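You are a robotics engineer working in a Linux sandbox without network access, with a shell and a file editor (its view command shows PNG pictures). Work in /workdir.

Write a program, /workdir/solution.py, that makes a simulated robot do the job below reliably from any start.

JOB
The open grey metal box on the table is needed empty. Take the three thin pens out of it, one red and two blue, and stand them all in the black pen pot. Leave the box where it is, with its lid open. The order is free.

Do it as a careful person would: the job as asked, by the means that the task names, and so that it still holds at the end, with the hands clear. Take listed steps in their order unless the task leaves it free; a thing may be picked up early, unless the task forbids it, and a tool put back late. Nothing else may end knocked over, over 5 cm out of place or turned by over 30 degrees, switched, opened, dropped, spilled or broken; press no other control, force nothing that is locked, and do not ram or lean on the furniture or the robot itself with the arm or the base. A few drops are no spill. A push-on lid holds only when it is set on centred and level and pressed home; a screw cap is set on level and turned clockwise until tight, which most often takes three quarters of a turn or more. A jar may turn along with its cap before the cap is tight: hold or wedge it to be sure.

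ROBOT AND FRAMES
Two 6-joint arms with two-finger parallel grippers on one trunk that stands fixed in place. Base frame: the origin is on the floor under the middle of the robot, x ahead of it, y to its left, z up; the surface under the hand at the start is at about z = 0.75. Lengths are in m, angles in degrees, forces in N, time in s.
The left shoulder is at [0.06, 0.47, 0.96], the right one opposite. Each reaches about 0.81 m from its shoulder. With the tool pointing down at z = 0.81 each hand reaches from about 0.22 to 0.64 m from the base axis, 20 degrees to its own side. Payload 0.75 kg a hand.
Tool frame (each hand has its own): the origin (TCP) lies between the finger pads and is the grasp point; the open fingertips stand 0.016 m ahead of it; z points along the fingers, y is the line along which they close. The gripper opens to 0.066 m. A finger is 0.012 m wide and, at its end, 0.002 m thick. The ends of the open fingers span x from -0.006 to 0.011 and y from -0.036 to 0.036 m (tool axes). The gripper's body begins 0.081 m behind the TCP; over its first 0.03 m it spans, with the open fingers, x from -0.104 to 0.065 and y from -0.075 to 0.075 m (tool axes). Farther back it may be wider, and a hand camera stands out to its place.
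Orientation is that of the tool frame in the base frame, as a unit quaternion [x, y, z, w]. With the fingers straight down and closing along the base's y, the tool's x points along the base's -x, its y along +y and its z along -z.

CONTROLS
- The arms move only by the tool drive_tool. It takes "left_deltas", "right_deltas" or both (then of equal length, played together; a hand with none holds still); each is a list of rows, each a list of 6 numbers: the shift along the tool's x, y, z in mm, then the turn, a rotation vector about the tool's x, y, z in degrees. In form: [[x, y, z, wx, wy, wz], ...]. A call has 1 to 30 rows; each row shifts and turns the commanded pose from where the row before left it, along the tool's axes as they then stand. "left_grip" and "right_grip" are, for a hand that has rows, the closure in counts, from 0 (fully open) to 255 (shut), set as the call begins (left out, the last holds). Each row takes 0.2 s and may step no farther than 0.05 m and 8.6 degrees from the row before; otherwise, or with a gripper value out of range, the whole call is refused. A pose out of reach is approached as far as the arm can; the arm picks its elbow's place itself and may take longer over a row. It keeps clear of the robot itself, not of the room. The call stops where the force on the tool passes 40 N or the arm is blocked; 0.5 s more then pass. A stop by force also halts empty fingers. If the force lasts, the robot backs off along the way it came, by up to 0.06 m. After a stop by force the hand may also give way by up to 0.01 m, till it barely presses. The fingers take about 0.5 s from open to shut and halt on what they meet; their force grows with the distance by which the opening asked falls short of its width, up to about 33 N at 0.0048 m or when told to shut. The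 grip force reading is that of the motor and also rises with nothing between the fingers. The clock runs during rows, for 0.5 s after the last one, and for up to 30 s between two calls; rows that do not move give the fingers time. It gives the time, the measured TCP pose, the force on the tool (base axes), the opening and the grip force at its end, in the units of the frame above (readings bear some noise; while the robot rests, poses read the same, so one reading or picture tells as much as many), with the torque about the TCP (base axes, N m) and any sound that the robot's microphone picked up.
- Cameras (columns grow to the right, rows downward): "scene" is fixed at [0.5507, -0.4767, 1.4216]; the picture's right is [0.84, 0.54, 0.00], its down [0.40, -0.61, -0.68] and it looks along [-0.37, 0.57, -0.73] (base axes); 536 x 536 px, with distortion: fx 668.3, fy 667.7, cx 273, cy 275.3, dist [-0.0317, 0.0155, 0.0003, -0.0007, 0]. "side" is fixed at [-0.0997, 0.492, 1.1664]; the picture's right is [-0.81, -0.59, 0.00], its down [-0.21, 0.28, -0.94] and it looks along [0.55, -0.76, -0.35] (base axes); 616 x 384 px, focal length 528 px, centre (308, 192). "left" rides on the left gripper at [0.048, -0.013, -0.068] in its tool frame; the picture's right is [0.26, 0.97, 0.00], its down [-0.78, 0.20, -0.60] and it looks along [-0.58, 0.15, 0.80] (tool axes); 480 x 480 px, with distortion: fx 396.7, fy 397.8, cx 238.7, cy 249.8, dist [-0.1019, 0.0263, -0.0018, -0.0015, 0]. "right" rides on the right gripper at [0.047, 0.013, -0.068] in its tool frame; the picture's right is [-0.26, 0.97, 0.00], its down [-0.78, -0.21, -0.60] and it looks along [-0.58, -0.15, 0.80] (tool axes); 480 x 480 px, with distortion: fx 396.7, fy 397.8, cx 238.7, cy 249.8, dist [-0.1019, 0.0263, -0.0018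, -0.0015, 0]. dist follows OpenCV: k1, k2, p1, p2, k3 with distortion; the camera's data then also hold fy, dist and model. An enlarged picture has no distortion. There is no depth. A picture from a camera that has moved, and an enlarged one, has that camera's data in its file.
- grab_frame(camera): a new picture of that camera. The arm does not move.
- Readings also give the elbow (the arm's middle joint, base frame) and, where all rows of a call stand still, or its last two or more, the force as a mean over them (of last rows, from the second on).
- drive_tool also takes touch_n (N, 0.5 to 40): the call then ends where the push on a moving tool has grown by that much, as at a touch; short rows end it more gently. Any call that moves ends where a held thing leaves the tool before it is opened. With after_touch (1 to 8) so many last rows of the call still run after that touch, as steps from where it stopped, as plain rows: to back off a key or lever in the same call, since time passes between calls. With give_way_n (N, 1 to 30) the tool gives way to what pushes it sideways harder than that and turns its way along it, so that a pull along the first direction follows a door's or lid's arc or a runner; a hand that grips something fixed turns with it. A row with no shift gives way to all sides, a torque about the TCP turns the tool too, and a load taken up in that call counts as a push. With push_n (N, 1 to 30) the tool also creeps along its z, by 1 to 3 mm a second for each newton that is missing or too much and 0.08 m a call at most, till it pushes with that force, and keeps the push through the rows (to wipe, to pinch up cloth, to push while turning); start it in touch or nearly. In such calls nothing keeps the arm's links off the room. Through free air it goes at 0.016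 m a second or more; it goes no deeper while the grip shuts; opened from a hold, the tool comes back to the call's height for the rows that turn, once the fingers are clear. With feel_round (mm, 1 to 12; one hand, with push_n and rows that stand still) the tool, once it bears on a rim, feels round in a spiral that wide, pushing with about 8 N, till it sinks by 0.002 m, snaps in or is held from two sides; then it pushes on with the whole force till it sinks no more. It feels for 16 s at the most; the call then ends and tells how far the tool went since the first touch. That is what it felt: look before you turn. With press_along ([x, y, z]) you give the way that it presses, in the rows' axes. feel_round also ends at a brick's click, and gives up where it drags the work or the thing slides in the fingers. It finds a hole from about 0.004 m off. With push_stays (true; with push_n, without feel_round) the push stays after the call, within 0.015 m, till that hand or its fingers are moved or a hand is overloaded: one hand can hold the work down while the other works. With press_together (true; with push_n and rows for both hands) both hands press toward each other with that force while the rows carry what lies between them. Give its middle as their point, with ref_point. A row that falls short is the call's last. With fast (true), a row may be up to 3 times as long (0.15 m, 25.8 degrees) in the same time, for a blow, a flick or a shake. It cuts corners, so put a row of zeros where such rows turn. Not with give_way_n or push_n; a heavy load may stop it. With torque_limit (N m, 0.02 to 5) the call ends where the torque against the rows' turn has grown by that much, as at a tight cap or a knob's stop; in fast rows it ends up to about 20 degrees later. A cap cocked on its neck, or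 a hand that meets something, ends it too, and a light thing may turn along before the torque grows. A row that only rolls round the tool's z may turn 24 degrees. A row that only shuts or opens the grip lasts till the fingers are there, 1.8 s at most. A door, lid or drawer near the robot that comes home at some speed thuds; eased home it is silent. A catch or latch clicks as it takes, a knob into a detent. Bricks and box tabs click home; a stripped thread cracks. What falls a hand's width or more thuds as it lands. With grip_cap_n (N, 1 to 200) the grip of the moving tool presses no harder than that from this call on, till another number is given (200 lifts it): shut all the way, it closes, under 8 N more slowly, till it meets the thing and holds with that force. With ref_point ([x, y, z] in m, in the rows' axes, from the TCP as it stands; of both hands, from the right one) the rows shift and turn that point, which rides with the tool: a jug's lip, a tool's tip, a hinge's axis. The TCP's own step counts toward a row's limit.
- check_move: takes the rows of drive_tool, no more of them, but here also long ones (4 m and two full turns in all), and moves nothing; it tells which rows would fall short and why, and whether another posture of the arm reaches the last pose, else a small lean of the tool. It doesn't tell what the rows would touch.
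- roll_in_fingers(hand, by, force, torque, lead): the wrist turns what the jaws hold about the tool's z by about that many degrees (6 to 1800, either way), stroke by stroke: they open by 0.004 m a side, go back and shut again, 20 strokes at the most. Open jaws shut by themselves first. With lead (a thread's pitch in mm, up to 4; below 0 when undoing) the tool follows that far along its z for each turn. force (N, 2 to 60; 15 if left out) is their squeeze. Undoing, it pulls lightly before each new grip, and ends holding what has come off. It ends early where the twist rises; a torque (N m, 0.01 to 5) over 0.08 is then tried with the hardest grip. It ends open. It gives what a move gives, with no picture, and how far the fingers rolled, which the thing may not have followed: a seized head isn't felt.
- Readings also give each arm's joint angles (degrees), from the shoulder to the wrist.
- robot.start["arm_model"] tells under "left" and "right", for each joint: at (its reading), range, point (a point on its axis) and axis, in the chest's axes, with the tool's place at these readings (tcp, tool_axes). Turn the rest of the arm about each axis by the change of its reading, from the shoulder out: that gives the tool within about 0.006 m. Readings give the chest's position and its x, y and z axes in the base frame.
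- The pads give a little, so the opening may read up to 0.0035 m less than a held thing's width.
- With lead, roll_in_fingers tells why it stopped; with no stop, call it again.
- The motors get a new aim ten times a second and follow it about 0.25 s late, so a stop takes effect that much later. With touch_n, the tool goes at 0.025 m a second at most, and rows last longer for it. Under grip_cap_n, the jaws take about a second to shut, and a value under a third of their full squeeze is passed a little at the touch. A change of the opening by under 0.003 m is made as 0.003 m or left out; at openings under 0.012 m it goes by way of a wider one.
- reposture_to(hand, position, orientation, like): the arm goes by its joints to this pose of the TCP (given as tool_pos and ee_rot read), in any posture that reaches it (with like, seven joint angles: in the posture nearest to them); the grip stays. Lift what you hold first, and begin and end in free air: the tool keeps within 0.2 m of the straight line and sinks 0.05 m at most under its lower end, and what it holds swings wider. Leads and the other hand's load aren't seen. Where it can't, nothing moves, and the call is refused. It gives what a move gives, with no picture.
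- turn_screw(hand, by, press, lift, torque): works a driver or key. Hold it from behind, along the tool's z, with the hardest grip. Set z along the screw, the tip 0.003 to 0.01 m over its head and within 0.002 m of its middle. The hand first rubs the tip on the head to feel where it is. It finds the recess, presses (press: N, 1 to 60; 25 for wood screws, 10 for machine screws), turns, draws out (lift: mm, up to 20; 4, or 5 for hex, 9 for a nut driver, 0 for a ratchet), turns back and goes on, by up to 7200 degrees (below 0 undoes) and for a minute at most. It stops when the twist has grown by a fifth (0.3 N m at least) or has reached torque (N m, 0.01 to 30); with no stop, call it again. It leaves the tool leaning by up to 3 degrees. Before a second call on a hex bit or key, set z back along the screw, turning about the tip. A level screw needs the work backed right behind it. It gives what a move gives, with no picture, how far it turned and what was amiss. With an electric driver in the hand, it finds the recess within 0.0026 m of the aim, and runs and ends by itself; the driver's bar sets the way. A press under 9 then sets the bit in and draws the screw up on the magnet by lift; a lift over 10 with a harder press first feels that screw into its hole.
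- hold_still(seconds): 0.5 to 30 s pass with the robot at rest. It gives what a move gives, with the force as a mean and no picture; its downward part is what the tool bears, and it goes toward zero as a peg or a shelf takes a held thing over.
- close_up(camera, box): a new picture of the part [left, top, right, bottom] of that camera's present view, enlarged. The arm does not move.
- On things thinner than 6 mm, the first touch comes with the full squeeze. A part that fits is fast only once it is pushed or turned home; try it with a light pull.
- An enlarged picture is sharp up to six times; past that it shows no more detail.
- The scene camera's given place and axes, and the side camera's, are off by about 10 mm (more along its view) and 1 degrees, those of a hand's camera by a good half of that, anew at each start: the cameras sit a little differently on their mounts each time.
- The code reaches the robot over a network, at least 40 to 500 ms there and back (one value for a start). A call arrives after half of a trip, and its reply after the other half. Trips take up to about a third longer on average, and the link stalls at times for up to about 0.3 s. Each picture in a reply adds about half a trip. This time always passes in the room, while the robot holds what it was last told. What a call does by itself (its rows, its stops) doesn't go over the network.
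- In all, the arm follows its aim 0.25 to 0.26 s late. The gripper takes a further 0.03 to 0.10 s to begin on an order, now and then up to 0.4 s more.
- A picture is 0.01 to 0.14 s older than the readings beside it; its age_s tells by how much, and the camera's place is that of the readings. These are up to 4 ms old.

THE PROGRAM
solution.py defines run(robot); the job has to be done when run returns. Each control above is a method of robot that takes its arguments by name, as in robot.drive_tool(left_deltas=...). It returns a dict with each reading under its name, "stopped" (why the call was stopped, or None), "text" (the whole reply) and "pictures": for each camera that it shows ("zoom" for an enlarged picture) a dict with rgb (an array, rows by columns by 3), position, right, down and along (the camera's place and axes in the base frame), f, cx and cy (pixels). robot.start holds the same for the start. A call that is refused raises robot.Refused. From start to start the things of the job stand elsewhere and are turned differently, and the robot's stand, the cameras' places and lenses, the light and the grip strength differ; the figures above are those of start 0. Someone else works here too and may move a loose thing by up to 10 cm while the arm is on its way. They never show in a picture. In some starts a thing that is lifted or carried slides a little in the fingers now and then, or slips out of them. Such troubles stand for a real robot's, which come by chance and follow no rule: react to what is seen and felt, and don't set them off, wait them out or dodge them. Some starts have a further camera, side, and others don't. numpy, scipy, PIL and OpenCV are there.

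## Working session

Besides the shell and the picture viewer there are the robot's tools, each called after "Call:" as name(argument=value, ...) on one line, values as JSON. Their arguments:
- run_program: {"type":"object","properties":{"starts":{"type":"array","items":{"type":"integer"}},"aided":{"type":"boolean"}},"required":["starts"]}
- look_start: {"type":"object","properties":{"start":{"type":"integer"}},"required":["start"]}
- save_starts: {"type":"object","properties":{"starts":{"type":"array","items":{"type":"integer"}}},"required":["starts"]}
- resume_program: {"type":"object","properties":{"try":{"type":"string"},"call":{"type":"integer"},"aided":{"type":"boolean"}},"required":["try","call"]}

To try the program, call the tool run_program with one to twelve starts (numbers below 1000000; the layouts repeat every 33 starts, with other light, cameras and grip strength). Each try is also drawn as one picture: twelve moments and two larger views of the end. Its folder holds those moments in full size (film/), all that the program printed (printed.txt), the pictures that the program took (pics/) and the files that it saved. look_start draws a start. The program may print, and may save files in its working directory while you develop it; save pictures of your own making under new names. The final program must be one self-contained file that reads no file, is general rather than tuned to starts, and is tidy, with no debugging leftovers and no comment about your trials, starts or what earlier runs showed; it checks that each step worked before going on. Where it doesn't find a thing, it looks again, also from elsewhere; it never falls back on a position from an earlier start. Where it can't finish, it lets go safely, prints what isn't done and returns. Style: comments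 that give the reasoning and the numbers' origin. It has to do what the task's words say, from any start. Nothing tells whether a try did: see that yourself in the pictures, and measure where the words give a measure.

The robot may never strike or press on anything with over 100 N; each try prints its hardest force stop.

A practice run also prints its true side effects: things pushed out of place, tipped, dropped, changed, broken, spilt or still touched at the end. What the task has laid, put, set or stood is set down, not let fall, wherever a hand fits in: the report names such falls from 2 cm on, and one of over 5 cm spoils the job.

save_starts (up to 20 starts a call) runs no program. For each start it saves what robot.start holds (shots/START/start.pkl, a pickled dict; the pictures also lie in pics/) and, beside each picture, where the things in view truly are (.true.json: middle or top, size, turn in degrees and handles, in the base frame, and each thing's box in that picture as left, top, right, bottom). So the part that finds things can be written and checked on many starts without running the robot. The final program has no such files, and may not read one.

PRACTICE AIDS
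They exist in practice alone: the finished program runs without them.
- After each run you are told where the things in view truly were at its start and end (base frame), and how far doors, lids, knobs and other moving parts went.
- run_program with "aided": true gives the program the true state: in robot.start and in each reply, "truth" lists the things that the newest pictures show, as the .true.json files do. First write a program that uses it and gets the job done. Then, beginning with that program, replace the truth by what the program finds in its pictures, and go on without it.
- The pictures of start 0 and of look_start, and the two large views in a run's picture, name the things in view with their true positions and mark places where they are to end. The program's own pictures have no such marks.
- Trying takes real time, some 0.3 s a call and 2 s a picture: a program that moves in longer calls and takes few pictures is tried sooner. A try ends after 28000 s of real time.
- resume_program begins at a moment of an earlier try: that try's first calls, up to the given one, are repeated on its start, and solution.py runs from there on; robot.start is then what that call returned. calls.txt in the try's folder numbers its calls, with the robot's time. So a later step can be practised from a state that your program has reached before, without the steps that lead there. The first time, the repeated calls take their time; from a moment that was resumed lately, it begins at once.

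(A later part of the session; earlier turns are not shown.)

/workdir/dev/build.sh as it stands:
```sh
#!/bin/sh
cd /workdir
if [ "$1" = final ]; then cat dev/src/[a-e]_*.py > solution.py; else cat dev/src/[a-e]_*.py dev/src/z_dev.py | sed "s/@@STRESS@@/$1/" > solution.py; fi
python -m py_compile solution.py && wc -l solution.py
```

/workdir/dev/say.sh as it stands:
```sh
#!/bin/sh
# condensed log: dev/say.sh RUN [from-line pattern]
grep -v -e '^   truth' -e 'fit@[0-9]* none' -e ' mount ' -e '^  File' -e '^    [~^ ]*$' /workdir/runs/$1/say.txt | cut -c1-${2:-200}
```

```bash
cd /workdir && dev/say.sh 027_start3402 230 | sed -n 1,95p
```

```text
RESUMED ['stopped', 'text', 'clock', 'left_tool_pos', 'left_ee_rot', 'left_force', 'left_mean force', 'left_torque', 'left_finger_gap', 'left_finger_force', 'left_joint angles', 'left_elbow', 'right_tool_pos', 'right_ee_rot', 'rig
   gap@1 left 0.03 -> 0.0296
   gap@3 left 0.045 -> 0.0447
   gap@5 right 0.03 -> 0.0299
   gap@7 right 0.045 -> 0.0447
[8 t=240] survey 
   go@9 left n7 p [ 347.   409.  1126.7] err [-7.8 -1.8  7.1] dq [ 0.  -2.1  0.7 -0.3  0.1  0.1] q [  8 -17 101 -30  93  84] lead [ 0.3  0.3  0.1 -0.2  0.4  0.4] F [14.2, -0.1, 6.1] gap 0.0447
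   gap@10 left 0.066 -> 0.0658
   go@11 right n8 p [ 380.2 -408.3 1160.7] err [ 3.4 -0.4 -2.1] dq [ 0.4  0.8 -0.6 -0.7  0.  -0.1] q [ -4  -8  83  26 102 -80] lead [-0.1  0.1 -0.2  0.2 -0.5 -0.4] F [-12.4, -1.0, -10.0] gap 0.0447
   gap@12 right 0.066 -> 0.0658
   fit@13 scene light line sc 34.2 sh 0.76 chi 3.4 cam [-1.7 -4.2  4.4  1.1  0.7  0.1] obj [561.9 156.  750.   -0.   -0.    0.1]
   fit@13 scene light line sc 37.2 sh 0.75 chi 1.9 cam [-1.6 -0.3  4.7  1.2  0.8 -0.1] obj [560.6 161.4 750.   -0.   -0.   -0. ]
   fit@13 scene light line sc 32.9 sh 0.74 chi 3.2 cam [-1.6  3.6  4.4  1.3  0.9 -0.2] obj [558.5 167.1 750.   -0.   -0.   -0.1]
   fit@13 scene light line sc 37.3 sh 0.74 chi 1.6 cam [-0.1 -0.   5.1  1.2  0.7 -0. ] obj [562.8 161.6 750.   -0.   -0.    0. ]
   fit@13 scene dark step sc 28.4 sh 0.91 chi 3.0 cam [-2.9 -3.   5.1  1.2  0.7 -0.1] obj [460.3 -34.8 750.   -0.    0.    6.2]
   fit@13 scene dark step sc 31.1 sh 0.92 chi 2.2 cam [-2.9  0.7  5.2  1.2  0.7 -0.3] obj [458.6 -29.4 750.    0.    0.    4.7]
   fit@13 scene dark step sc 25.6 sh 0.94 chi 3.8 cam [-2.8  4.5  5.8  1.3  0.7 -0.5] obj [457.4 -23.7 750.   -0.    0.   -1.4]
   fit@13 scene dark step sc 30.3 sh 0.91 chi 2.2 cam [ 0.7 -2.9  4.7  1.1  0.7  0.3] obj [467.3 -37.7 750.    0.    0.   -2.3]
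   fit@13 scene dark step sc 33.9 sh 0.94 chi 0.9 cam [0.8 0.8 5.7 1.3 0.7 0. ] obj [465.3 -30.8 750.   -0.    0.   -0.6]
   fit@13 scene dark step sc 26.4 sh 0.93 chi 3.3 cam [ 0.9  4.5  6.1  1.3  0.7 -0.2] obj [463.6 -25.3 750.   -0.    0.   -1. ]
   fit@13 scene dark step sc 33.8 sh 0.93 chi 0.4 cam [-0.1  0.1  4.7  1.1  0.7  0. ] obj [464.4 -32.9 750.    0.    0.   -1.8]
   fit@13 scene red step sc 7.1 sh 0.56 chi 0.2 cam [ 0.1  0.2  4.7  1.1  0.7 -0. ] obj [515.1 165.6 759.   -0.   -0.  179.6]
   fit@13 scene red step sc 16.1 sh 0.78 chi 0.3 cam [-0.6 -0.2  4.7  1.1  0.7 -0. ] obj [557.7 165.1 759.   -0.    0.   -0.3]
   fit@13 scene red step sc 7.7 sh 0.58 chi 0.2 cam [ 0.1  0.1  4.7  1.1  0.7 -0. ] obj [ 518.1  168.   767.9   -0.     6.7 -178.6]
   fit@13 scene red step sc 9.6 sh 0.67 chi 2.0 cam [-0.1  0.1  4.7  1.1  0.7 -0.1] obj [519.3 169.4 770.2  -0.    7.6 180.9]
   fit@13 scene red step sc 9.7 sh 0.62 chi 0.2 cam [0.4 0.1 4.7 1.1 0.7 0. ] obj [ 523.1  172.3  782.7    0.    17.4 -175.9]
   fit@13 scene red step sc 7.6 sh 0.53 chi 0.5 cam [-2.2  0.1  4.7  1.1  0.7 -0.1] obj [533.1 176.2 795.5  -0.  -20.5 172. ]
   fit@13 scene red step sc 10.7 sh 0.66 chi 1.7 cam [-0.3  0.2  4.7  1.1  0.7 -0.1] obj [532.5 180.  807.8   0.   12.8 182.4]
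   fit@13 scene red step sc 15.9 sh 0.78 chi 0.8 cam [ 0.5  0.1  4.9  1.1  0.7 -0. ] obj [558.7 166.4 761.5  -0.    3.7  -1.3]
   fit@13 scene red step sc 16.1 sh 0.79 chi 0.6 cam [-0.7 -0.1  4.7  1.1  0.7 -0. ] obj [561.2 168.6 771.2   0.   -2.4   0.3]
   fit@13 scene red step sc 17.2 sh 0.83 chi 0.9 cam [1.  0.2 4.9 1.1 0.7 0.1] obj [562.1 170.3 776.4   0.   27.5  -8.9]
   fit@13 scene red step sc 16.6 sh 0.81 chi 1.1 cam [-1.1 -0.1  4.7  1.1  0.7 -0. ] obj [568.4 175.2 794.7  -0.   -8.4   2.1]
   fit@13 scene red step sc 17.0 sh 0.83 chi 1.3 cam [ 0.2  0.2  4.9  1.1  0.7 -0.1] obj [572.2 178.7 804.8  -0.   -8.6   1.8]
   fit@13 scene dark step sc 9.5 sh 0.65 chi 0.1 cam [-0.8 -0.4  4.6  1.1  0.7 -0. ] obj [512.5 154.2 759.    0.    0.  177.7]
   fit@13 scene dark step sc 20.9 sh 0.92 chi 0.3 cam [-1.3 -0.3  4.5  1.1  0.7 -0.1] obj [555.6 152.7 759.   -0.    0.   -2. ]
   PENS [('red 0', 'red', array([556.8, 164.9, 759. ,  -0. ,   0. ,  -0.3])), ('blue 0', 'blue', array([555.6, 152.7, 759. ,  -0. ,   0. ,  -2. ]))]
   plan_pick left red 0 False [  5.7 -46.2   0.9] cost 1.21
   plan_pick left blue 0 False [  6.7 -43.3   1.4] cost 1.33
   CHOSE left red 0 red [556.8 164.9 759.   -0.    0.   -0.3] [  5.7 -46.2   0.9] 
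[13 t=250] pick 
   gap@14 left 0.032 -> 0.033
   go@16 left n34 p [501.4 160.6 904.7] err [ 0.7 -2.4  3.4] dq [-0.8 -0.2 -0.2  1.7 -0.2 -0.9] q [-37  37  64   6  74 -38] lead [ 0.5  1.1 -0.6 -1.2 -0.3  0.4] F [-17.3, 14.0, -1.0] gap 0.033
   fit@17 left light line sc 18.0 sh 0.92 chi 1.8 cam [-5.9  2.   3.4  0.2 -1.3  4.1] obj [567.5 158.1 750.   -0.   -0.   -0.3]
   fit@17 left red step sc 19.3 sh 0.88 chi 0.7 cam [-5.9  2.6  2.9  0.1 -1.4  4. ] obj [561.6 160.8 759.   -0.    0.1   0.1]
   go@18 left n6 p [519. 157. 828.] err [ 0.6  0.  -0.7] dq [-0.2  0.2 -0.1  0.8 -0.  -0.3] q [-36  47  62   4  69 -33] lead [ 0.5  1.  -0.5 -1.3 -0.3  0.7] F [-19.1, 12.9, 2.1] gap 0.033
   fit@19 left light line sc 13.1 sh 0.94 chi 0.8 cam [-6.1  3.3  2.2 -0.  -1.4  3.8] obj [568.2 156.5 750.   -0.   -0.   -0.1]
   fit@19 left red step sc 21.3 sh 0.94 chi 0.4 cam [-6.1  3.5  1.9 -0.1 -1.5  3.8] obj [562.1 160.3 759.   -0.    0.2   0.1]
[19 t=276] part 
   gap@20 left 0.007 -> 0.0078
   go@21 left n3 p [524.4 156.4 789. ] err [1.2 0.1 0.9] dq [ 0.1  0.1 -0.4 -0.   0.3 -0.3] q [-35  51  61   3  65 -33] lead [ 0.5  1.  -0.5 -1.3 -0.3 -0. ] F [-21.5, 14.5, 3.2] gap 0.0078
   go@22 left n1 p [523.9 157.  782.8] err [0.1 0.6 0.7] dq [ 0.1  0.1 -0.3 -0.2  0.5 -0.2] q [-35  52  61   3  65 -33] lead [ 0.5  1.   0.1 -1.3 -0.3  0.7] F [-3.4, 0.7, 4.7] gap 0.0078
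   go@23 left n1 p [527.7 160.1 781.4] err [3.6 3.6 3.3] dq [ 0.2 -0.3 -0.1  1.   0.1 -0. ] q [-35  52  61   4  64 -33] lead [ 0.5  1.   0.1  0.  -0.3  0.7] F [5.2, -3.7, 4.8] gap 0.0078
   go@24 left n1 p [526.4 159.3 779. ] err [1.9 2.7 4.8] dq [ 0.2 -0.6  0.1  0.5  0.3 -0. ] q [-35  52  61   4  64 -33] lead [-0.   1.   0.1 -1.3 -0.3  0.7] F [-16.3, 13.6, 7.8] gap 0.0075
   LOWERED short 4.8
   go@25 left n1 p [526.5 155.5 779.6] err [ 1.6 -1.1  4.6] dq [-0.1 -0.2 -0.4  0.3  0.4  0. ] q [-35  53  60   3  64 -33] lead [-0.   1.  -0.5 -1.3 -0.3  0.7] F [-15.9, 12.7, 7.2] gap 0.0078
   gap@26 left 0.015 -> 0.0148
   go@27 left n1 p [527.3 154.3 779.5] err [ 2.5 -2.3  3.7] dq [-0.1 -0.1 -0.5  0.  -0.  -0.5] q [-35  53  60   3  64 -33] lead [-0.   1.   0.1 -1.3 -0.3 -0. ] F [6.4, -3.5, 6.7] gap 0.0148
   gap@28 left 0.023 -> 0.0226
   go@29 left n1 p [527.5 155.  779.4] err [ 2.7 -1.6  3.9] dq [ 0.  -0.1 -0.6 -0.1  0.1 -0.1] q [-35  53  60   3  64 -33] lead [-0.   1.   0.1 -1.3 -0.3  0.7] F [-1.8, 2.6, 6.1] gap 0.0229
   gap@30 left 0.032 -> 0.0317
   go@31 left n1 p [527.6 155.6 779.4] err [ 2.8 -1.1  4. ] dq [ 0.  -0.2 -0.4  0.1  0.  -0.1] q [-35  53  60   3  64 -33] lead [-0.   1.   0.1 -1.3 -0.3  0.7] F [-1.4, 2.0, 6.0] gap 0.0317
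   gap@32 left 0.018 -> 0.0195
   go@33 left n1 p [524.2 155.4 771.2] err [-0.6 -1.3  0.7] dq [-0.1 -0.  -0.1 -0.   0.1  0.1] q [-35  53  61   3  63 -33] lead [-0.   1.   0.1 -1.3 -0.3  0.7] F [-0.6, 0.9, 5.4] gap 0.0195
   gap@34 left 0 -> 0.0091
   go@35 left n6 p [520.3 157.1 832.2] err [ -4.5   0.4 -18. ] dq [-0.1  2.  -0.3 -0.3  0.3  0.4] q [-35  49  57   3  73 -32] lead [ 0.1 -2.  -0.2 -1.   0.1  0.2] F [-2.2, 0.6, -9.4] gap 0.0091
[35 t=305] put_away 
   fit@36 left red step sc 12.8 sh 1.09 chi 0.4 cam [-0. -0. -0. -0.  0. -0.] obj [ 1.6  0.4  0.   0.  -0.  -0.5]
   plan_stand [-207.8   20.    -0.5  -15.5    8.5] cost 0.04
[36 t=305] stand 
   go@38 left n39 p [ 486.1  -44.7 1015. ] err [ 1.7  0.2 -1.3] dq [-0.1  0.5 -0.6  0.8  1.   0.3] q [-59  34  70  65  32 106] lead [ 0.6  0.4  0.7 -0.8 -1.2 -0.3] F [1.2, -3.0, 5.7] gap 0.0091
   fit@39 left red step sc 11.4 sh 0.88 chi 0.7 cam [ 0.   0.1  0.   0.  -0.   0. ] obj [-1.7 -0.5 -0.8 -0.   3.4  0.5]
   fit@40 scene dark step sc 31.4 sh 0.88 chi 0.3 cam [ 3.3 -2.3  3.9  1.   0.7 -0.1] obj [467.7 -36.7 750.    0.    0.   -1.8]
   fit@40 scene red step sc 13.7 sh 0.78 chi 2.2 cam [ 5.1 -1.7  4.2  1.   0.7  0.4] obj [-7.6  1.5 -1.  -4.7  3.3  2.2]
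   fit@41 side dark step sc 38.4 sh 0.98 chi 0.8 cam [-2.6  2.4  4.5 -0.2 -0.2 -0.2] obj [473.3 -38.7 750.    0.    0.   -1.9]
   fit@41 side red step sc 9.4 sh 0.59 chi 0.9 cam [-3.2  2.6  5.6 -0.1 -0.3 -0.2] obj [-6.9  0.4 -1.2 -4.4  3.   2. ]
   WATCHED pen [475.9 -46.1 968.7] pot [473.4 -38.8]
   plan_stand [-202.4   18.3    0.1  -15.1    6.1] cost 0.04
   go@42 left n2 p [ 494.3  -48.2 1008. ] err [-2.2 -2.5 -8.7] dq [-0.5  1.  -0.4  0.5  0.9  0. ] q [-59  38  63  61  39 113] lead [ 0.5 -0.1  0.2 -1.8 -0.8  0.6] F [-11.4, 22.2, -1.5] gap 0.0091
   go@43 left n4 p [496.  -44.5 954. ] err [ 2.9 -0.1  2.3] dq [ 0.2  0.1 -0.5  0.1 -0.2  1.3] q [-59  41  70  74  34  98] lead [ 0.6  0.   0.7  0.  -1.2 -0. ] F [-2.0, 0.4, 3.7] gap 0.0091
   go@44 left n2 p [491.4 -46.6 937.5] err [-0.5 -2.6  3.9] dq [-0.  -0.2 -0.1  0.6 -0.5  0.7] q [-59  42  71  78  33  93] lead [-0.   0.   0.7  0.  -1.2 -0. ] F [1.5, -3.0, 3.8] gap 0.0091
   go@45 left n2 p [489.2 -45.7 916.2] err [-1.8 -2.1  0.6] dq [-0.2 -0.1  0.   0.1 -0.3  1.1] q [-59  43  73  81  33  89] lead [-0.   0.   0.7  0.  -1.2 -0. ] F [-4.2, 8.4, 4.0] gap 0.0091
   go@46 left n2 p [488.7 -46.  903. ] err [-1.4 -2.7  3.4] dq [-0.2 -0.2 -0.2 -0.1 -0.1  1.5] q [-60  45  73  84  33  85] lead [-0.   0.   0.7  0.  -1.2 -0. ] F [2.5, -3.2, 5.4] gap 0.0091
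   go@47 left n2 p [487.9 -46.  885.9] err [-1.4 -3.   2.3] dq [-0.1 -0.1 -0.1  0.6 -0.4  0.8] q [-60  46  74  88  33  81] lead [-0.   0.   0.7  0.  -1.2 -0. ] F [1.1, -0.9, 4.9] gap 0.0091
   go@48 left n2 p [489.7 -42.3 871.1] err [1.3 0.3 3.5] dq [-0.  -0.1 -0.2  0.3  0.6  0.9] q [-60  48  74  90  34  77] lead [-0.   0.   0.7  0.   0.  -0. ] F [1.0, 0.7, 4.9] gap 0.0091
   LOWERED short 3.5
   fit@49 scene dark step sc 25.2 sh 0.77 chi 0.9 cam [ 5.4 -0.8  3.5  0.9  0.6  0.5] obj [473.3 -38.9 750.    0.    0.    2.9]
   fit@49 scene dark step sc 25.3 sh 0.77 chi 0.7 cam [ 5.6 -1.1  3.4  0.9  0.6  0.4] obj [472.9 -38.9 750.    0.    0.    3.6]
   gap@50 left 0.024 -> 0.0242
   go@51 left n2 p [481.  -35.9 883.6] err [-0.4  3.1 -6.9] dq [ 0.   0.4  0.4 -0.1  0.2  0.7] q [-60  45  77  88  34  80] lead [-0.  -2.3  0.3 -1.4 -0.2 -0.1] F [11.9, -16.8, -10.2] gap 0.0242
   go@52 left n7 p [397.4  -5.5 939.2] err [-1.2  0.2  3.5] dq [-0.3 -0.3 -0.2 -0.9  0.7  0.9] q [-68  29  95  89  41  74] lead [ 0.3 -2.1  0.5 -0.5 -0.7 -0.9] F [9.0, -16.7, -6.8] gap 0.0242
   gap@53 left 0.066 -> 0.0658
   fit@54 left dark step sc 26.5 sh 0.81 chi 1.1 cam [-6.9 -0.8  0.9 -3.2  1.5  0.8] obj [474.7 -37.5 750.    0.    0.    2.5]
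   fit@54 left red step sc 12.4 sh 0.69 chi 1.1 cam [-7.1 -1.3  0.9 -3.2  1.5  0.9] obj [483.4 -34.9 811.8  -0.   55.3 157.9]
   fit@54 left red step sc 8.3 sh 0.69 chi 3.1 cam [-7.7 -0.9  0.9 -3.2  1.5  1.6] obj [ 483.   -33.3  812.    -0.    55.4 -201.3]
   fit@54 left red step sc 6.3 sh 0.65 chi 3.3 cam [-8.6  0.7  0.9 -3.2  1.6  0.2] obj [482.4 -34.7 812.9   0.   48.4 -24.3]
```

```bash
cd /workdir && dev/build.sh pair
```

```text
1854 solution.py
```

Call:
run_program(starts=[3,0,2,11,16,7], aided=true)

```text
start 3: the program ran to its end; ended at 306 s after 148 calls; force stops 0; side effects: none; picture: runs/028_start3/film.png
truly, at the start (base frame, m): pen middle [0.575, 0.1, 0.759], turned 0.0 degrees; pen pot top [0.475, -0.045, 0.754], turned 169.0 degrees; pen middle [0.575, 0.15, 0.759], turned 0.0 degrees; pen middle [0.575, 0.2, 0.759], turned 0.0 degrees; cash box hook middle [0.484, 0.239, 0.782], turned to 70.0 degrees (shut 0.0, open 70.0); cash box middle [0.577, 0.15, 0.776], turned -90.0 degrees; cash box lid middle [0.705, 0.15, 0.883], turned to 105.0 degrees (shut 0.0, open 105.0); pen pot middle [0.475, -0.045, 0.799], turned 169.0 degrees
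truly, at the end (base frame, m): pen middle [0.48, -0.05, 0.812], turned 100.0 degrees; pen pot top [0.475, -0.045, 0.754], turned 169.0 degrees; pen middle [0.464, -0.056, 0.814], turned 109.0 degrees; pen middle [0.492, -0.047, 0.815], turned 101.0 degrees; cash box hook middle [0.484, 0.239, 0.782], turned to 70.0 degrees (shut 0.0, open 70.0)
truly, parts that move: cash box hook turns from 0 (shut) to 70 (open) degrees: 70 at the start, 70 to 70 on the way, 70 at the end; cash box lid turns from 0 (shut) to 105 (open) degrees: 105 at the start, 105 to 105 on the way, 105 at the end
calls 148 clock 306 real 362 l-3/11.4/-1.5 l-1/11.1/-0.8 l-5/11.1/-1.2 [1, 2, 2] ['35:the left arm is at the end of its reach', '89:parted']

start 0: the program ran to its end; ended at 708 s after 270 calls; force stops 0; side effects: none; picture: runs/028_start0/film.png
truly, at the start (base frame, m): pen middle [0.4, 0.0, 0.759], turned 0.0 degrees; pen pot top [0.377, -0.154, 0.754], turned -100.0 degrees; pen middle [0.4, 0.05, 0.759], turned 0.0 degrees; pen middle [0.4, 0.1, 0.759], turned 0.0 degrees; cash box hook middle [0.309, 0.139, 0.782], turned to 70.0 degrees (shut 0.0, open 70.0); pen pot middle [0.377, -0.154, 0.799], turned -100.0 degrees; cash box lid middle [0.53, 0.05, 0.883], turned to 105.0 degrees (shut 0.0, open 105.0); cash box middle [0.402, 0.05, 0.776], turned -90.0 degrees; left drawer of the table middle [0.498, 0.26, 0.655], slid to 0.0 (shut 0.0, open 0.31); right drawer of the table middle [0.498, -0.34, 0.655], slid to 0.0 (shut 0.0, open 0.31)
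truly, at the end (base frame, m): pen middle [0.378, -0.145, 0.812], turned -45.0 degrees; pen pot top [0.377, -0.154, 0.754], turned -100.0 degrees; pen middle [0.375, -0.16, 0.812], turned 91.0 degrees; pen middle [0.475, 0.017, 0.759], turned 90.0 degrees; cash box hook middle [0.31, 0.14, 0.782], turned to 70.0 degrees (shut 0.0, open 70.0)
truly, parts that move: cash box hook turns from 0 (shut) to 70 (open) degrees: 70 at the start, 70 to 70 on the way, 70 at the end; cash box lid turns from 0 (shut) to 105 (open) degrees: 105 at the start, 105 to 105 on the way, 105 at the end; left drawer of the table slides from 0 (shut) to 310 (open) mm: 0 at the start, 0 to 0 on the way, 0 at the end; right drawer of the table slides from 0 (shut) to 310 (open) mm: 0 at the start, 0 to 0 on the way, 0 at the end
Not done: a blue pen could not be stood in the pot.
calls 270 clock 708 real 784 l5/11.6/-2.2 l-1/11.8/0.2 l0/9.0/-0.8 r5/10.8/-2.2 [1, -4] ['40:T-pair', '60:LOST', '83:LOST', '106:parted', '146:LOST', '187:no hand can take a pen', '197:no hand can take a pen', '205:no hand can take a pen', '229:no hand can take a pen']

start 2: the program ran to its end; ended at 379 s after 185 calls; force stops 1, the hardest at 40 N; side effects: none; picture: runs/028_start2/film.png
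truly, at the start (base frame, m): pen middle [0.5, 0.178, 0.759], turned 0.0 degrees; pen pot top [0.414, -0.094, 0.754], turned 174.0 degrees; pen middle [0.5, 0.228, 0.759], turned 0.0 degrees; pen middle [0.5, 0.278, 0.759], turned 0.0 degrees; cash box hook middle [0.409, 0.317, 0.782], turned to 70.0 degrees (shut 0.0, open 70.0); cash box lid middle [0.63, 0.228, 0.883], turned to 105.0 degrees (shut 0.0, open 105.0); cash box middle [0.502, 0.228, 0.776], turned -90.0 degrees; pen pot middle [0.414, -0.094, 0.799], turned 174.0 degrees
truly, at the end (base frame, m): pen middle [0.414, -0.107, 0.813], turned 151.0 degrees; pen pot top [0.414, -0.094, 0.754], turned 174.0 degrees; pen middle [0.422, -0.087, 0.819], turned 109.0 degrees; pen middle [0.418, -0.094, 0.813], turned 147.0 degrees; cash box hook middle [0.41, 0.315, 0.782], turned to 70.0 degrees (shut 0.0, open 70.0); pen pot middle [0.414, -0.094, 0.799], turned 174.0 degrees
truly, parts that move: cash box hook turns from 0 (shut) to 70 (open) degrees: 70 at the start, 70 to 70 on the way, 70 at the end; cash box lid turns from 0 (shut) to 105 (open) degrees: 105 at the start, 105 to 105 on the way, 105 at the end
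calls 185 clock 379 real 411 l-1/9.2/-0.7 l2/11.5/-1.3 l9/11.2/-1.0 [2, -2, 1] ['38:T-pair', '95:parted', '100:the left arm was stopped: stopped in row 4 (left h', '157:parted']

start 11: the program ran to its end; ended at 542 s after 188 calls; force stops 0; side effects: none; picture: runs/028_start11/film.png
truly, at the start (base frame, m): pen middle [0.358, 0.0, 0.759], turned 0.0 degrees; pen pot top [0.418, -0.224, 0.754], turned 3.0 degrees; pen middle [0.358, 0.05, 0.759], turned 0.0 degrees; pen middle [0.358, 0.1, 0.759], turned 0.0 degrees; cash box lid middle [0.488, 0.05, 0.883], turned to 105.0 degrees (shut 0.0, open 105.0); cash box hook middle [0.267, 0.139, 0.782], turned to 70.0 degrees (shut 0.0, open 70.0); cash box middle [0.36, 0.05, 0.776], turned -90.0 degrees; pen pot middle [0.418, -0.224, 0.799], turned 3.0 degrees; small flat parcel middle [0.626, -0.445, 0.761], turned -108.0 degrees
truly, at the end (base frame, m): pen middle [0.357, 0.039, 0.759], turned 2.0 degrees; pen pot top [0.418, -0.224, 0.754], turned 3.0 degrees; pen middle [0.358, 0.05, 0.759], turned 0.0 degrees; pen middle [0.423, -0.221, 0.813], turned 175.0 degrees; pen pot middle [0.418, -0.224, 0.799], turned 3.0 degrees
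truly, parts that move: cash box lid turns from 0 (shut) to 105 (open) degrees: 105 at the start, 105 to 105 on the way, 105 at the end; cash box hook turns from 0 (shut) to 70 (open) degrees: 70 at the start, 70 to 70 on the way, 70 at the end
Not done: a red pen could not be stood in the pot.
Not done: a blue pen could not be stood in the pot.
calls 188 clock 542 real 588 r14/9.0/-1.0 [3] ['40:T-pair', '62:there is no pen in the right hand', '118:there is no pen in the right hand', '140:there is no pen in the right hand', '146:no hand can take a pen']

start 16: the program ran to its end; ended at 412 s after 187 calls; force stops 0; side effects: none; picture: runs/028_start16/film.png
truly, at the start (base frame, m): pen middle [0.45, -0.122, 0.759], turned 0.0 degrees; pen pot top [0.436, -0.344, 0.754], turned 115.0 degrees; pen middle [0.45, -0.072, 0.759], turned 0.0 degrees; pen middle [0.45, -0.022, 0.759], turned 0.0 degrees; pen pot middle [0.436, -0.344, 0.799], turned 115.0 degrees; cash box hook middle [0.359, 0.017, 0.782], turned to 70.0 degrees (shut 0.0, open 70.0); small flat parcel middle [0.626, -0.394, 0.761], turned -108.0 degrees; long flat parcel middle [0.686, -0.406, 0.814], turned -54.0 degrees; cash box middle [0.452, -0.072, 0.776], turned -90.0 degrees; cash box lid middle [0.58, -0.072, 0.883], turned to 105.0 degrees (shut 0.0, open 105.0); red basket middle [0.71, -0.46, 0.81], turned -90.0 degrees; square parcel middle [0.648, -0.581, 0.77], turned -95.0 degrees; thin stick parcel middle [0.693, -0.522, 0.766], turned -18.0 degrees; big parcel middle [0.77, -0.407, 0.786], turned -90.0 degrees; tiny parcel middle [0.734, -0.585, 0.761], turned -1.0 degrees
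truly, at the end (base frame, m): pen middle [0.448, -0.351, 0.814], turned 78.0 degrees; pen pot top [0.436, -0.344, 0.754], turned 115.0 degrees; pen middle [0.42, -0.349, 0.814], turned 86.0 degrees; pen middle [0.433, -0.349, 0.813], turned 88.0 degrees; pen pot middle [0.436, -0.344, 0.799], turned 115.0 degrees
truly, parts that move: cash box hook turns from 0 (shut) to 70 (open) degrees: 70 at the start, 70 to 70 on the way, 70 at the end; cash box lid turns from 0 (shut) to 105 (open) degrees: 105 at the start, 105 to 105 on the way, 105 at the end
calls 187 clock 412 real 467 r4/10.6/-1.5 r3/11.2/0.0 r16/12.2/-3.0 [5, 2, 3] ['43:T-pair', '66:there is no pen in the right hand', '122:parted', '162:parted']

start 7: the program ran to its end; ended at 329 s after 159 calls; force stops 0; side effects: none; picture: runs/028_start7/film.png
truly, at the start (base frame, m): pen middle [0.45, 0.125, 0.759], turned 0.0 degrees; pen pot top [0.484, -0.061, 0.754], turned -158.0 degrees; pen middle [0.45, 0.175, 0.759], turned 0.0 degrees; pen middle [0.45, 0.225, 0.759], turned 0.0 degrees; cash box hook middle [0.359, 0.264, 0.782], turned to 70.0 degrees (shut 0.0, open 70.0); cash box lid middle [0.58, 0.175, 0.883], turned to 105.0 degrees (shut 0.0, open 105.0); cash box middle [0.452, 0.175, 0.776], turned -90.0 degrees; pen pot middle [0.484, -0.061, 0.799], turned -158.0 degrees
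truly, at the end (base frame, m): pen middle [0.487, -0.071, 0.814], turned 171.0 degrees; pen pot top [0.484, -0.061, 0.754], turned -158.0 degrees; pen middle [0.495, -0.048, 0.815], turned 159.0 degrees; pen middle [0.49, -0.06, 0.812], turned 170.0 degrees; cash box hook middle [0.359, 0.264, 0.782], turned to 70.0 degrees (shut 0.0, open 70.0)
truly, parts that move: cash box hook turns from 0 (shut) to 70 (open) degrees: 70 at the start, 70 to 70 on the way, 70 at the end; cash box lid turns from 0 (shut) to 105 (open) degrees: 105 at the start, 105 to 105 on the way, 105 at the end
calls 159 clock 329 real 376 l0/11.4/-1.7 l7/11.0/-1.1 l-1/12.2/-0.4 [2, 1, 0] ['38:T-pair', '96:parted']
```

```bash
cd /workdir && dev/say.sh 028_start11 250 | grep -v -e ' scene ' -e ' side ' | sed -n '/T-pair/,$p' | grep -v -e 'go@' | sed -n 1,110p
```

```text
[40] TROUBLE T-pair
[40 t=98] recover 
   gap@41 right 0.024 -> 0.0241
[42 t=103] survey 
   gap@45 right 0.066 -> 0.0659
   PENS [('red 0', 'red', array([359.3,  50.5, 759. ,  -0. ,   0. ,  -1.3])), ('blue 0', 'blue', array([358.3,  39.8, 759. ,   0. ,   0. ,  -1.1])), ('blue 1', 'blue', array([359.7,  99.7, 759. ,   0. ,   0. ,  -1.8]))]
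   plan_pick right red 0 False [  6.3 -48.7   5.8] cost 1.26
   plan_pick right blue 0 False [  6.4 -48.1   4.7] cost 1.18
   plan_pick right blue 1 False [ 12.7 -37.4  14.1] cost 1.24
   CHOSE right blue 0 blue [358.3  39.8 759.    0.    0.   -1.1] [  6.4 -48.1   4.7] 
[46 t=115] pick 
   gap@47 right 0.032 -> 0.0331
   fit@50 right light line sc 14.7 sh 0.76 chi 1.1 cam [-1.2  3.1  5.4  1.6  0.9  0.3] obj [360.   46.1 750.   -0.   -0.   -0.2]
   fit@50 right light line sc 14.5 sh 0.75 chi 0.9 cam [-0.   0.1  5.6  1.4  1.   0. ] obj [361.1  42.2 750.   -0.   -0.   -0.4]
   fit@50 right dark step sc 13.1 sh 0.71 chi 1.2 cam [-1.3  3.8  5.5  1.5  1.  -0.1] obj [359.   37.3 759.1  -0.    0.1   0.8]
   fit@50 right dark step sc 13.7 sh 0.71 chi 0.2 cam [-1.1  3.1  5.4  1.6  0.9  0.3] obj [359.2  37.3 759.   -0.   -0.    1.3]
   fit@50 right dark step sc 7.2 sh 0.59 chi 0.3 cam [-1.   3.2  5.4  1.6  0.9  0.2] obj [ 316.8   36.2  759.     0.     0.  -178.1]
   fit@50 right dark step sc 13.9 sh 0.72 chi 0.5 cam [-0.9  3.1  5.4  1.6  0.9  0.3] obj [353.2  37.2 769.9  -0.    3.9   1.2]
   fit@50 right dark step sc 13.1 sh 0.72 chi 1.4 cam [-1.1  3.1  5.4  1.6  0.9  0.3] obj [353.4  37.2 769.1  -0.    3.4   1.2]
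   fit@50 right dark step sc 17.4 sh 0.84 chi 1.2 cam [-0.8  3.1  5.4  1.6  0.9  0.3] obj [342.6  37.3 788.3   0.   10.5   0.5]
   fit@50 right dark step sc 12.7 sh 0.75 chi 2.2 cam [-1.2  3.   5.4  1.6  0.9  0.3] obj [343.9  37.5 791.8  -0.   -6.5   1.2]
   fit@50 right dark step sc 15.6 sh 0.82 chi 1.9 cam [-1.2  3.1  5.5  1.6  0.9  0.3] obj [336.9  37.3 798.1   0.   12.7   1. ]
   fit@50 right dark step sc 8.1 sh 0.60 chi 1.4 cam [-2.1  2.9  5.3  1.6  0.9  0.3] obj [ 324.8   37.3  777.8    0.     6.5 -180.5]
   fit@50 right dark step sc 13.8 sh 0.76 chi 1.8 cam [-2.   2.9  5.3  1.6  0.9  0.3] obj [ 326.2   37.1  777.8   -0.   -18.9 -179.6]
   fit@50 right dark step sc 7.2 sh 0.58 chi 1.1 cam [-2.   3.   5.4  1.6  0.9  0.3] obj [322.1  37.2 785.    0.   21.4 179. ]
   fit@50 right dark step sc 14.7 sh 0.76 chi 1.1 cam [-1.8  3.   5.4  1.6  0.9  0.3] obj [ 320.2   36.9  791.8    0.   -24.9 -179.4]
   fit@50 right dark step sc 8.6 sh 0.63 chi 1.1 cam [-1.8  3.1  5.5  1.5  0.9  0.3] obj [ 312.9   36.8  802.8   -0.    -3.6 -180.1]
   fit@50 right dark step sc 7.2 sh 0.61 chi 0.1 cam [-1.1  3.2  5.4  1.6  0.9  0.3] obj [318.5  98.8 759.    0.    0.  179.1]
   fit@50 right dark step sc 9.2 sh 0.79 chi 0.2 cam [-1.3  3.1  5.5  1.6  0.9  0.3] obj [360.7  98.3 759.    0.   -0.   -2.4]
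   fit@50 right dark step sc 6.8 sh 0.61 chi 0.4 cam [-1.4  3.1  5.4  1.6  0.9  0.3] obj [317.8  97.1 763.9  -0.    6.2 177.3]
   fit@50 right dark step sc 7.0 sh 0.60 chi 0.3 cam [-1.1  3.2  5.4  1.6  0.9  0.2] obj [ 314.3   95.5  769.4   -0.    -7.1 -178.6]
   fit@50 right dark step sc 6.0 sh 0.61 chi 0.8 cam [-1.6  3.1  5.5  1.6  0.9  0.3] obj [316.3  93.9 774.    0.   22.9 171.5]
   fit@50 right dark step sc 6.9 sh 0.58 chi 1.1 cam [-2.   3.1  5.5  1.6  0.9  0.3] obj [ 321.8   88.7  789.4   -0.   -20.5 -173.2]
   fit@50 right dark step sc 6.2 sh 0.63 chi 2.5 cam [-1.7  4.9  5.6  1.5  1.   0.2] obj [313.8  38.5 801.2  -0.   -4.1 179.6]
   fit@50 right dark step sc 8.5 sh 0.74 chi 0.1 cam [-1.1  3.1  5.4  1.6  0.9  0.3] obj [356.   96.1 765.7   0.    7.    1.5]
   fit@50 right dark step sc 7.6 sh 0.73 chi 0.5 cam [-1.4  3.   5.5  1.6  0.9  0.3] obj [357.5  95.3 767.9   0.   -8.1  -3.5]
   fit@50 right dark step sc 10.2 sh 0.82 chi 3.8 cam [-0.7  6.6  5.4  1.6  0.9  0.3] obj [342.4  40.9 789.    0.   10.5   0.8]
   fit@50 right dark step sc 7.1 sh 0.73 chi 0.5 cam [-1.4  3.1  5.5  1.6  0.9  0.3] obj [347.8  87.8 791.4  -0.  -24.9  -9.6]
   fit@50 right dark step sc 13.2 sh 0.82 chi 2.9 cam [-1.1  4.8  5.5  1.5  0.9  0.2] obj [337.5  38.8 797.2   0.   12.5   0.8]
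   fit@52 right light line sc 19.7 sh 0.83 chi 0.5 cam [-0.7  3.4  5.8  1.5  0.7  0.5] obj [360.2  45.8 750.   -0.   -0.   -0.4]
   fit@52 right dark step sc 16.2 sh 0.81 chi 1.2 cam [-1.2  3.5  5.9  1.5  0.7  0.5] obj [347.8  36.6 786.3   0.   10.1   0.8]
   fit@54 right light line sc 12.6 sh 0.87 chi 0.8 cam [-1.1  3.8  5.6  1.6  0.7  0.3] obj [359.6  44.8 750.   -0.   -0.   -0.1]
   fit@54 right dark step sc 18.2 sh 0.86 chi 1.0 cam [-0.9  3.7  5.6  1.6  0.7  0.4] obj [345.2  38.1 785.3   0.   10.1   0.5]
   LOWERED short -0.5
   gap@60 right 0.018 -> 0.0187
   gap@62 right 0 -> 0.0
[62] TROUBLE there is no pen in the right hand
[62 t=160] recover 
   gap@63 right 0.024 -> 0.0241
[64 t=166] survey 
   gap@67 right 0.066 -> 0.0659
   PENS [('red 0', 'red', array([359.5,  48.9, 759. ,  -0. ,   0. ,  -1. ])), ('blue 0', 'blue', array([358.5,  38.1, 759. ,   0. ,   0. ,  -1. ])), ('blue 1', 'blue', array([359.9,  97.9, 759. ,   0. ,   0. ,  -2. ]))]
   plan_pick right red 0 False [  7.5 -47.6   5.1] cost 1.24
   plan_pick right blue 0 False [  6.5 -47.4   4.5] cost 1.16
   plan_pick right blue 1 False [  6.4 -44.8  13.8] cost 1.22
   CHOSE right blue 1 blue [359.9  97.9 759.    0.    0.   -2. ] [  6.4 -44.8  13.8] 
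[68 t=177] pick 
   gap@69 right 0.032 -> 0.0331
   fit@72 right light line sc 17.7 sh 0.88 chi 1.0 cam [-1.4 -0.2  5.3  1.7  0.   0.9] obj [360.3  45.8 750.   -0.   -0.1  -0.4]
   fit@72 right dark step sc 22.0 sh 0.97 chi 0.9 cam [-1.3 -0.1  5.7  1.8  0.1  0.7] obj [360.3  97.  758.9   0.    0.2  -0.8]
   fit@74 right light line sc 13.0 sh 0.94 chi 0.8 cam [-1.4  0.1  5.   2.  -0.2  0.5] obj [360.2  45.7 750.   -0.   -0.1  -0.3]
   fit@74 right dark step sc 22.9 sh 0.99 chi 0.3 cam [-1.3 -0.2  5.4  2.1 -0.   0.5] obj [360.   97.4 758.9   0.    0.1  -0.7]
   LOWERED short 4.0
   gap@80 right 0.018 -> 0.0184
   gap@82 right 0 -> 0.0104
[83 t=217] put_away 
   fit@84 right dark step sc 10.9 sh 0.84 chi 0.5 cam [ 0.  0.  0.  0. -0.  0.] obj [-2.5 -0.2 -1.   0.   1.  -0.1]
   plan_stand [-193.3   19.3    0.8  -16.4    1. ] cost 0.21
[84 t=217] stand 
   fit@87 right dark step sc 13.0 sh 0.95 chi 0.3 cam [ 0.  0. -0.  0.  0.  0.] obj [-0.9 -0.1  0.6  0.   0.8  0.1]
   WATCHED pen [ 427.6 -233.6  973.8] pot [ 420.3 -225.7]
   plan_stand [-190.5   19.4   -0.9  -15.5    6. ] cost 0.25
   LOWERED short 2.6
   gap@98 right 0.024 -> 0.0241
   gap@101 right 0.066 -> 0.0659
   fit@102 right dark step sc 31.9 sh 0.91 chi 0.8 cam [-1.9 -3.4 -4.  -0.   2.6 -1.3] obj [ 420.6 -225.   750.     0.     0.1   -1.8]
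   fit@102 right dark step sc 17.1 sh 0.81 chi 0.4 cam [-1.9 -3.6 -4.  -0.   2.6 -1.3] obj [ 427.9 -223.2  811.8   -0.    55.4  174.2]
   fit@102 right dark step sc 14.6 sh 0.81 chi 2.3 cam [-2.2 -3.5 -4.  -0.   2.6 -0.6] obj [ 427.6 -221.9  812.1   -0.    55.6 -185.1]
   fit@102 right dark step sc 7.3 sh 0.81 chi 4.4 cam [-3.  -3.6 -4.  -0.   2.6 -0.1] obj [ 426.7 -221.2  812.4   -0.    55.8 -184.4]
   fit@102 right dark step sc 8.5 sh 0.65 chi 2.5 cam [-4.3 -2.6 -4.  -0.   2.7 -1.5] obj [ 430.1 -224.7  813.1   -0.    52.6   -6.3]
   fit@102 right dark step sc 6.4 sh 0.56 chi 2.1 cam [-3.8 -3.6 -4.  -0.   2.7 -1.4] obj [ 424.8 -223.3  812.8   -0.    42.1   -4. ]
   fit@102 right dark step sc 4.5 sh 0.58 chi 3.1 cam [-3.6 -4.4 -4.   0.   2.7 -1.2] obj [ 425.1 -223.7  812.4   -0.    41.5   -4.1]
   fit@102 right dark step sc 9.3 sh 0.81 chi 3.9 cam [-2.8 -3.6 -4.   0.   2.6 -2.6] obj [ 426.4 -225.3  812.1    0.    55.2  172.7]
   fit@102 right dark step sc 15.3 sh 0.81 chi 1.9 cam [-2.1 -3.8 -4.   0.   2.6 -2. ] obj [ 427.4 -224.5  811.8    0.    55.1  173.3]
   fit@102 right dark step sc 14.0 sh 0.82 chi 2.6 cam [-1.4 -3.7 -4.1 -0.   2.6 -1.3] obj [ 420.1 -222.6  824.2    0.    62.1  174.9]
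   fit@102 right dark step sc 9.4 sh 0.72 chi 3.0 cam [-1.6 -3.8 -4.1 -0.   2.6 -0.7] obj [ 420.3 -221.9  824.6   -0.    66.2 -184.7]
   fit@102 right dark step sc 9.2 sh 0.60 chi 1.3 cam [-1.  -3.3 -4.  -0.   2.6 -1.3] obj [ 415.  -221.7  824.2   -0.    90.2  -80.1]
   fit@102 right dark step sc 8.8 sh 0.59 chi 1.3 cam [-1.5 -3.4 -4.  -0.   2.6 -1.4] obj [ 415.3 -221.9  824.    -0.    91.   -31.3]
   fit@102 right dark step sc 9.6 sh 0.60 chi 0.7 cam [-1.4 -3.7 -4.  -0.   2.6 -1.3] obj [ 413.8 -222.2  824.3    0.    85.9   -3.7]
   fit@102 right dark step sc 9.5 sh 0.61 chi 1.4 cam [-1.4 -4.1 -4.   0.   2.6 -1.2] obj [ 414.7 -222.3  824.3    0.    89.    26.6]
   fit@102 right dark step sc 8.8 sh 0.59 chi 1.3 cam [-1.1 -4.  -4.   0.   2.6 -1.4] obj [ 415.5 -222.6  823.9    0.    89.5   85.4]
   fit@102 right dark step sc 10.1 sh 0.71 chi 2.7 cam [-1.5 -3.6 -4.1  0.   2.6 -1.8] obj [ 420.2 -223.3  824.5   -0.    66.2  173.9]
   INPOT 1 of 1 [('blue', array([ 427.9, -223.2,  811.8]), 35, 174)]
   plan_pick right red 0 False [ 13.1 -40.7   6.7] cost 1.78
   plan_pick right blue 0 False [  7.1 -47.5   2. ] cost 1.52
   plan_pick right red 0 True [ 22.2 -25.4   5.1] cost 1.37
   plan_pick right blue 0 True [ 17.9 -31.3   3.2] cost 1.29
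   CHOSE right blue 0 blue [359.1  39.1 759.    0.    0.   -0.9] [  7.1 -47.5   2. ] 
[102 t=251] pick 
   gap@103 right 0.032 -> 0.0335
   fit@106 right light line sc 15.4 sh 0.77 chi 1.0 cam [-1.1  1.8  4.5  1.6  0.8  0.6] obj [360.8  46.  750.   -0.   -0.1  -0.2]
   fit@106 right light line sc 15.5 sh 0.77 chi 0.9 cam [-0.3 -0.5  4.6  1.4  0.8 -0.1] obj [361.7  42.4 750.   -0.   -0.1  -0.9]
   fit@106 right dark step sc 11.5 sh 0.65 chi 0.3 cam [-1.2  2.2  4.5  1.5  0.8  0.5] obj [359.6  37.9 759.1  -0.    0.1  -0.6]
   fit@106 right dark step sc 14.0 sh 0.72 chi 0.2 cam [-1.   1.8  4.4  1.6  0.7  0.6] obj [360.   36.7 759.   -0.    0.    1.6]
   fit@106 right dark step sc 7.0 sh 0.58 chi 0.3 cam [-0.9  1.9  4.5  1.6  0.7  0.6] obj [ 317.5   35.6  759.     0.     0.  -178.2]
   fit@106 right dark step sc 14.4 sh 0.73 chi 0.6 cam [-0.8  1.8  4.5  1.6  0.8  0.6] obj [353.8  37.2 769.4  -0.    3.7   1.2]
   fit@106 right dark step sc 13.6 sh 0.73 chi 1.4 cam [-1.   1.8  4.5  1.6  0.7  0.6] obj [354.2  37.2 768.5  -0.    3.2   1.3]
   fit@106 right dark step sc 17.7 sh 0.85 chi 1.2 cam [-0.8  1.8  4.5  1.6  0.8  0.6] obj [342.7  38.2 787.8  -0.    9.7   0.5]
   fit@106 right dark step sc 12.7 sh 0.76 chi 2.3 cam [-1.1  1.8  4.5  1.6  0.7  0.6] obj [345.7  38.5 788.   -0.   -7.5   2.2]
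   fit@106 right dark step sc 17.5 sh 0.88 chi 1.9 cam [-1.1  1.8  4.5  1.5  0.8  0.6] obj [337.1  38.8 796.7   0.   11.8   0.6]
```

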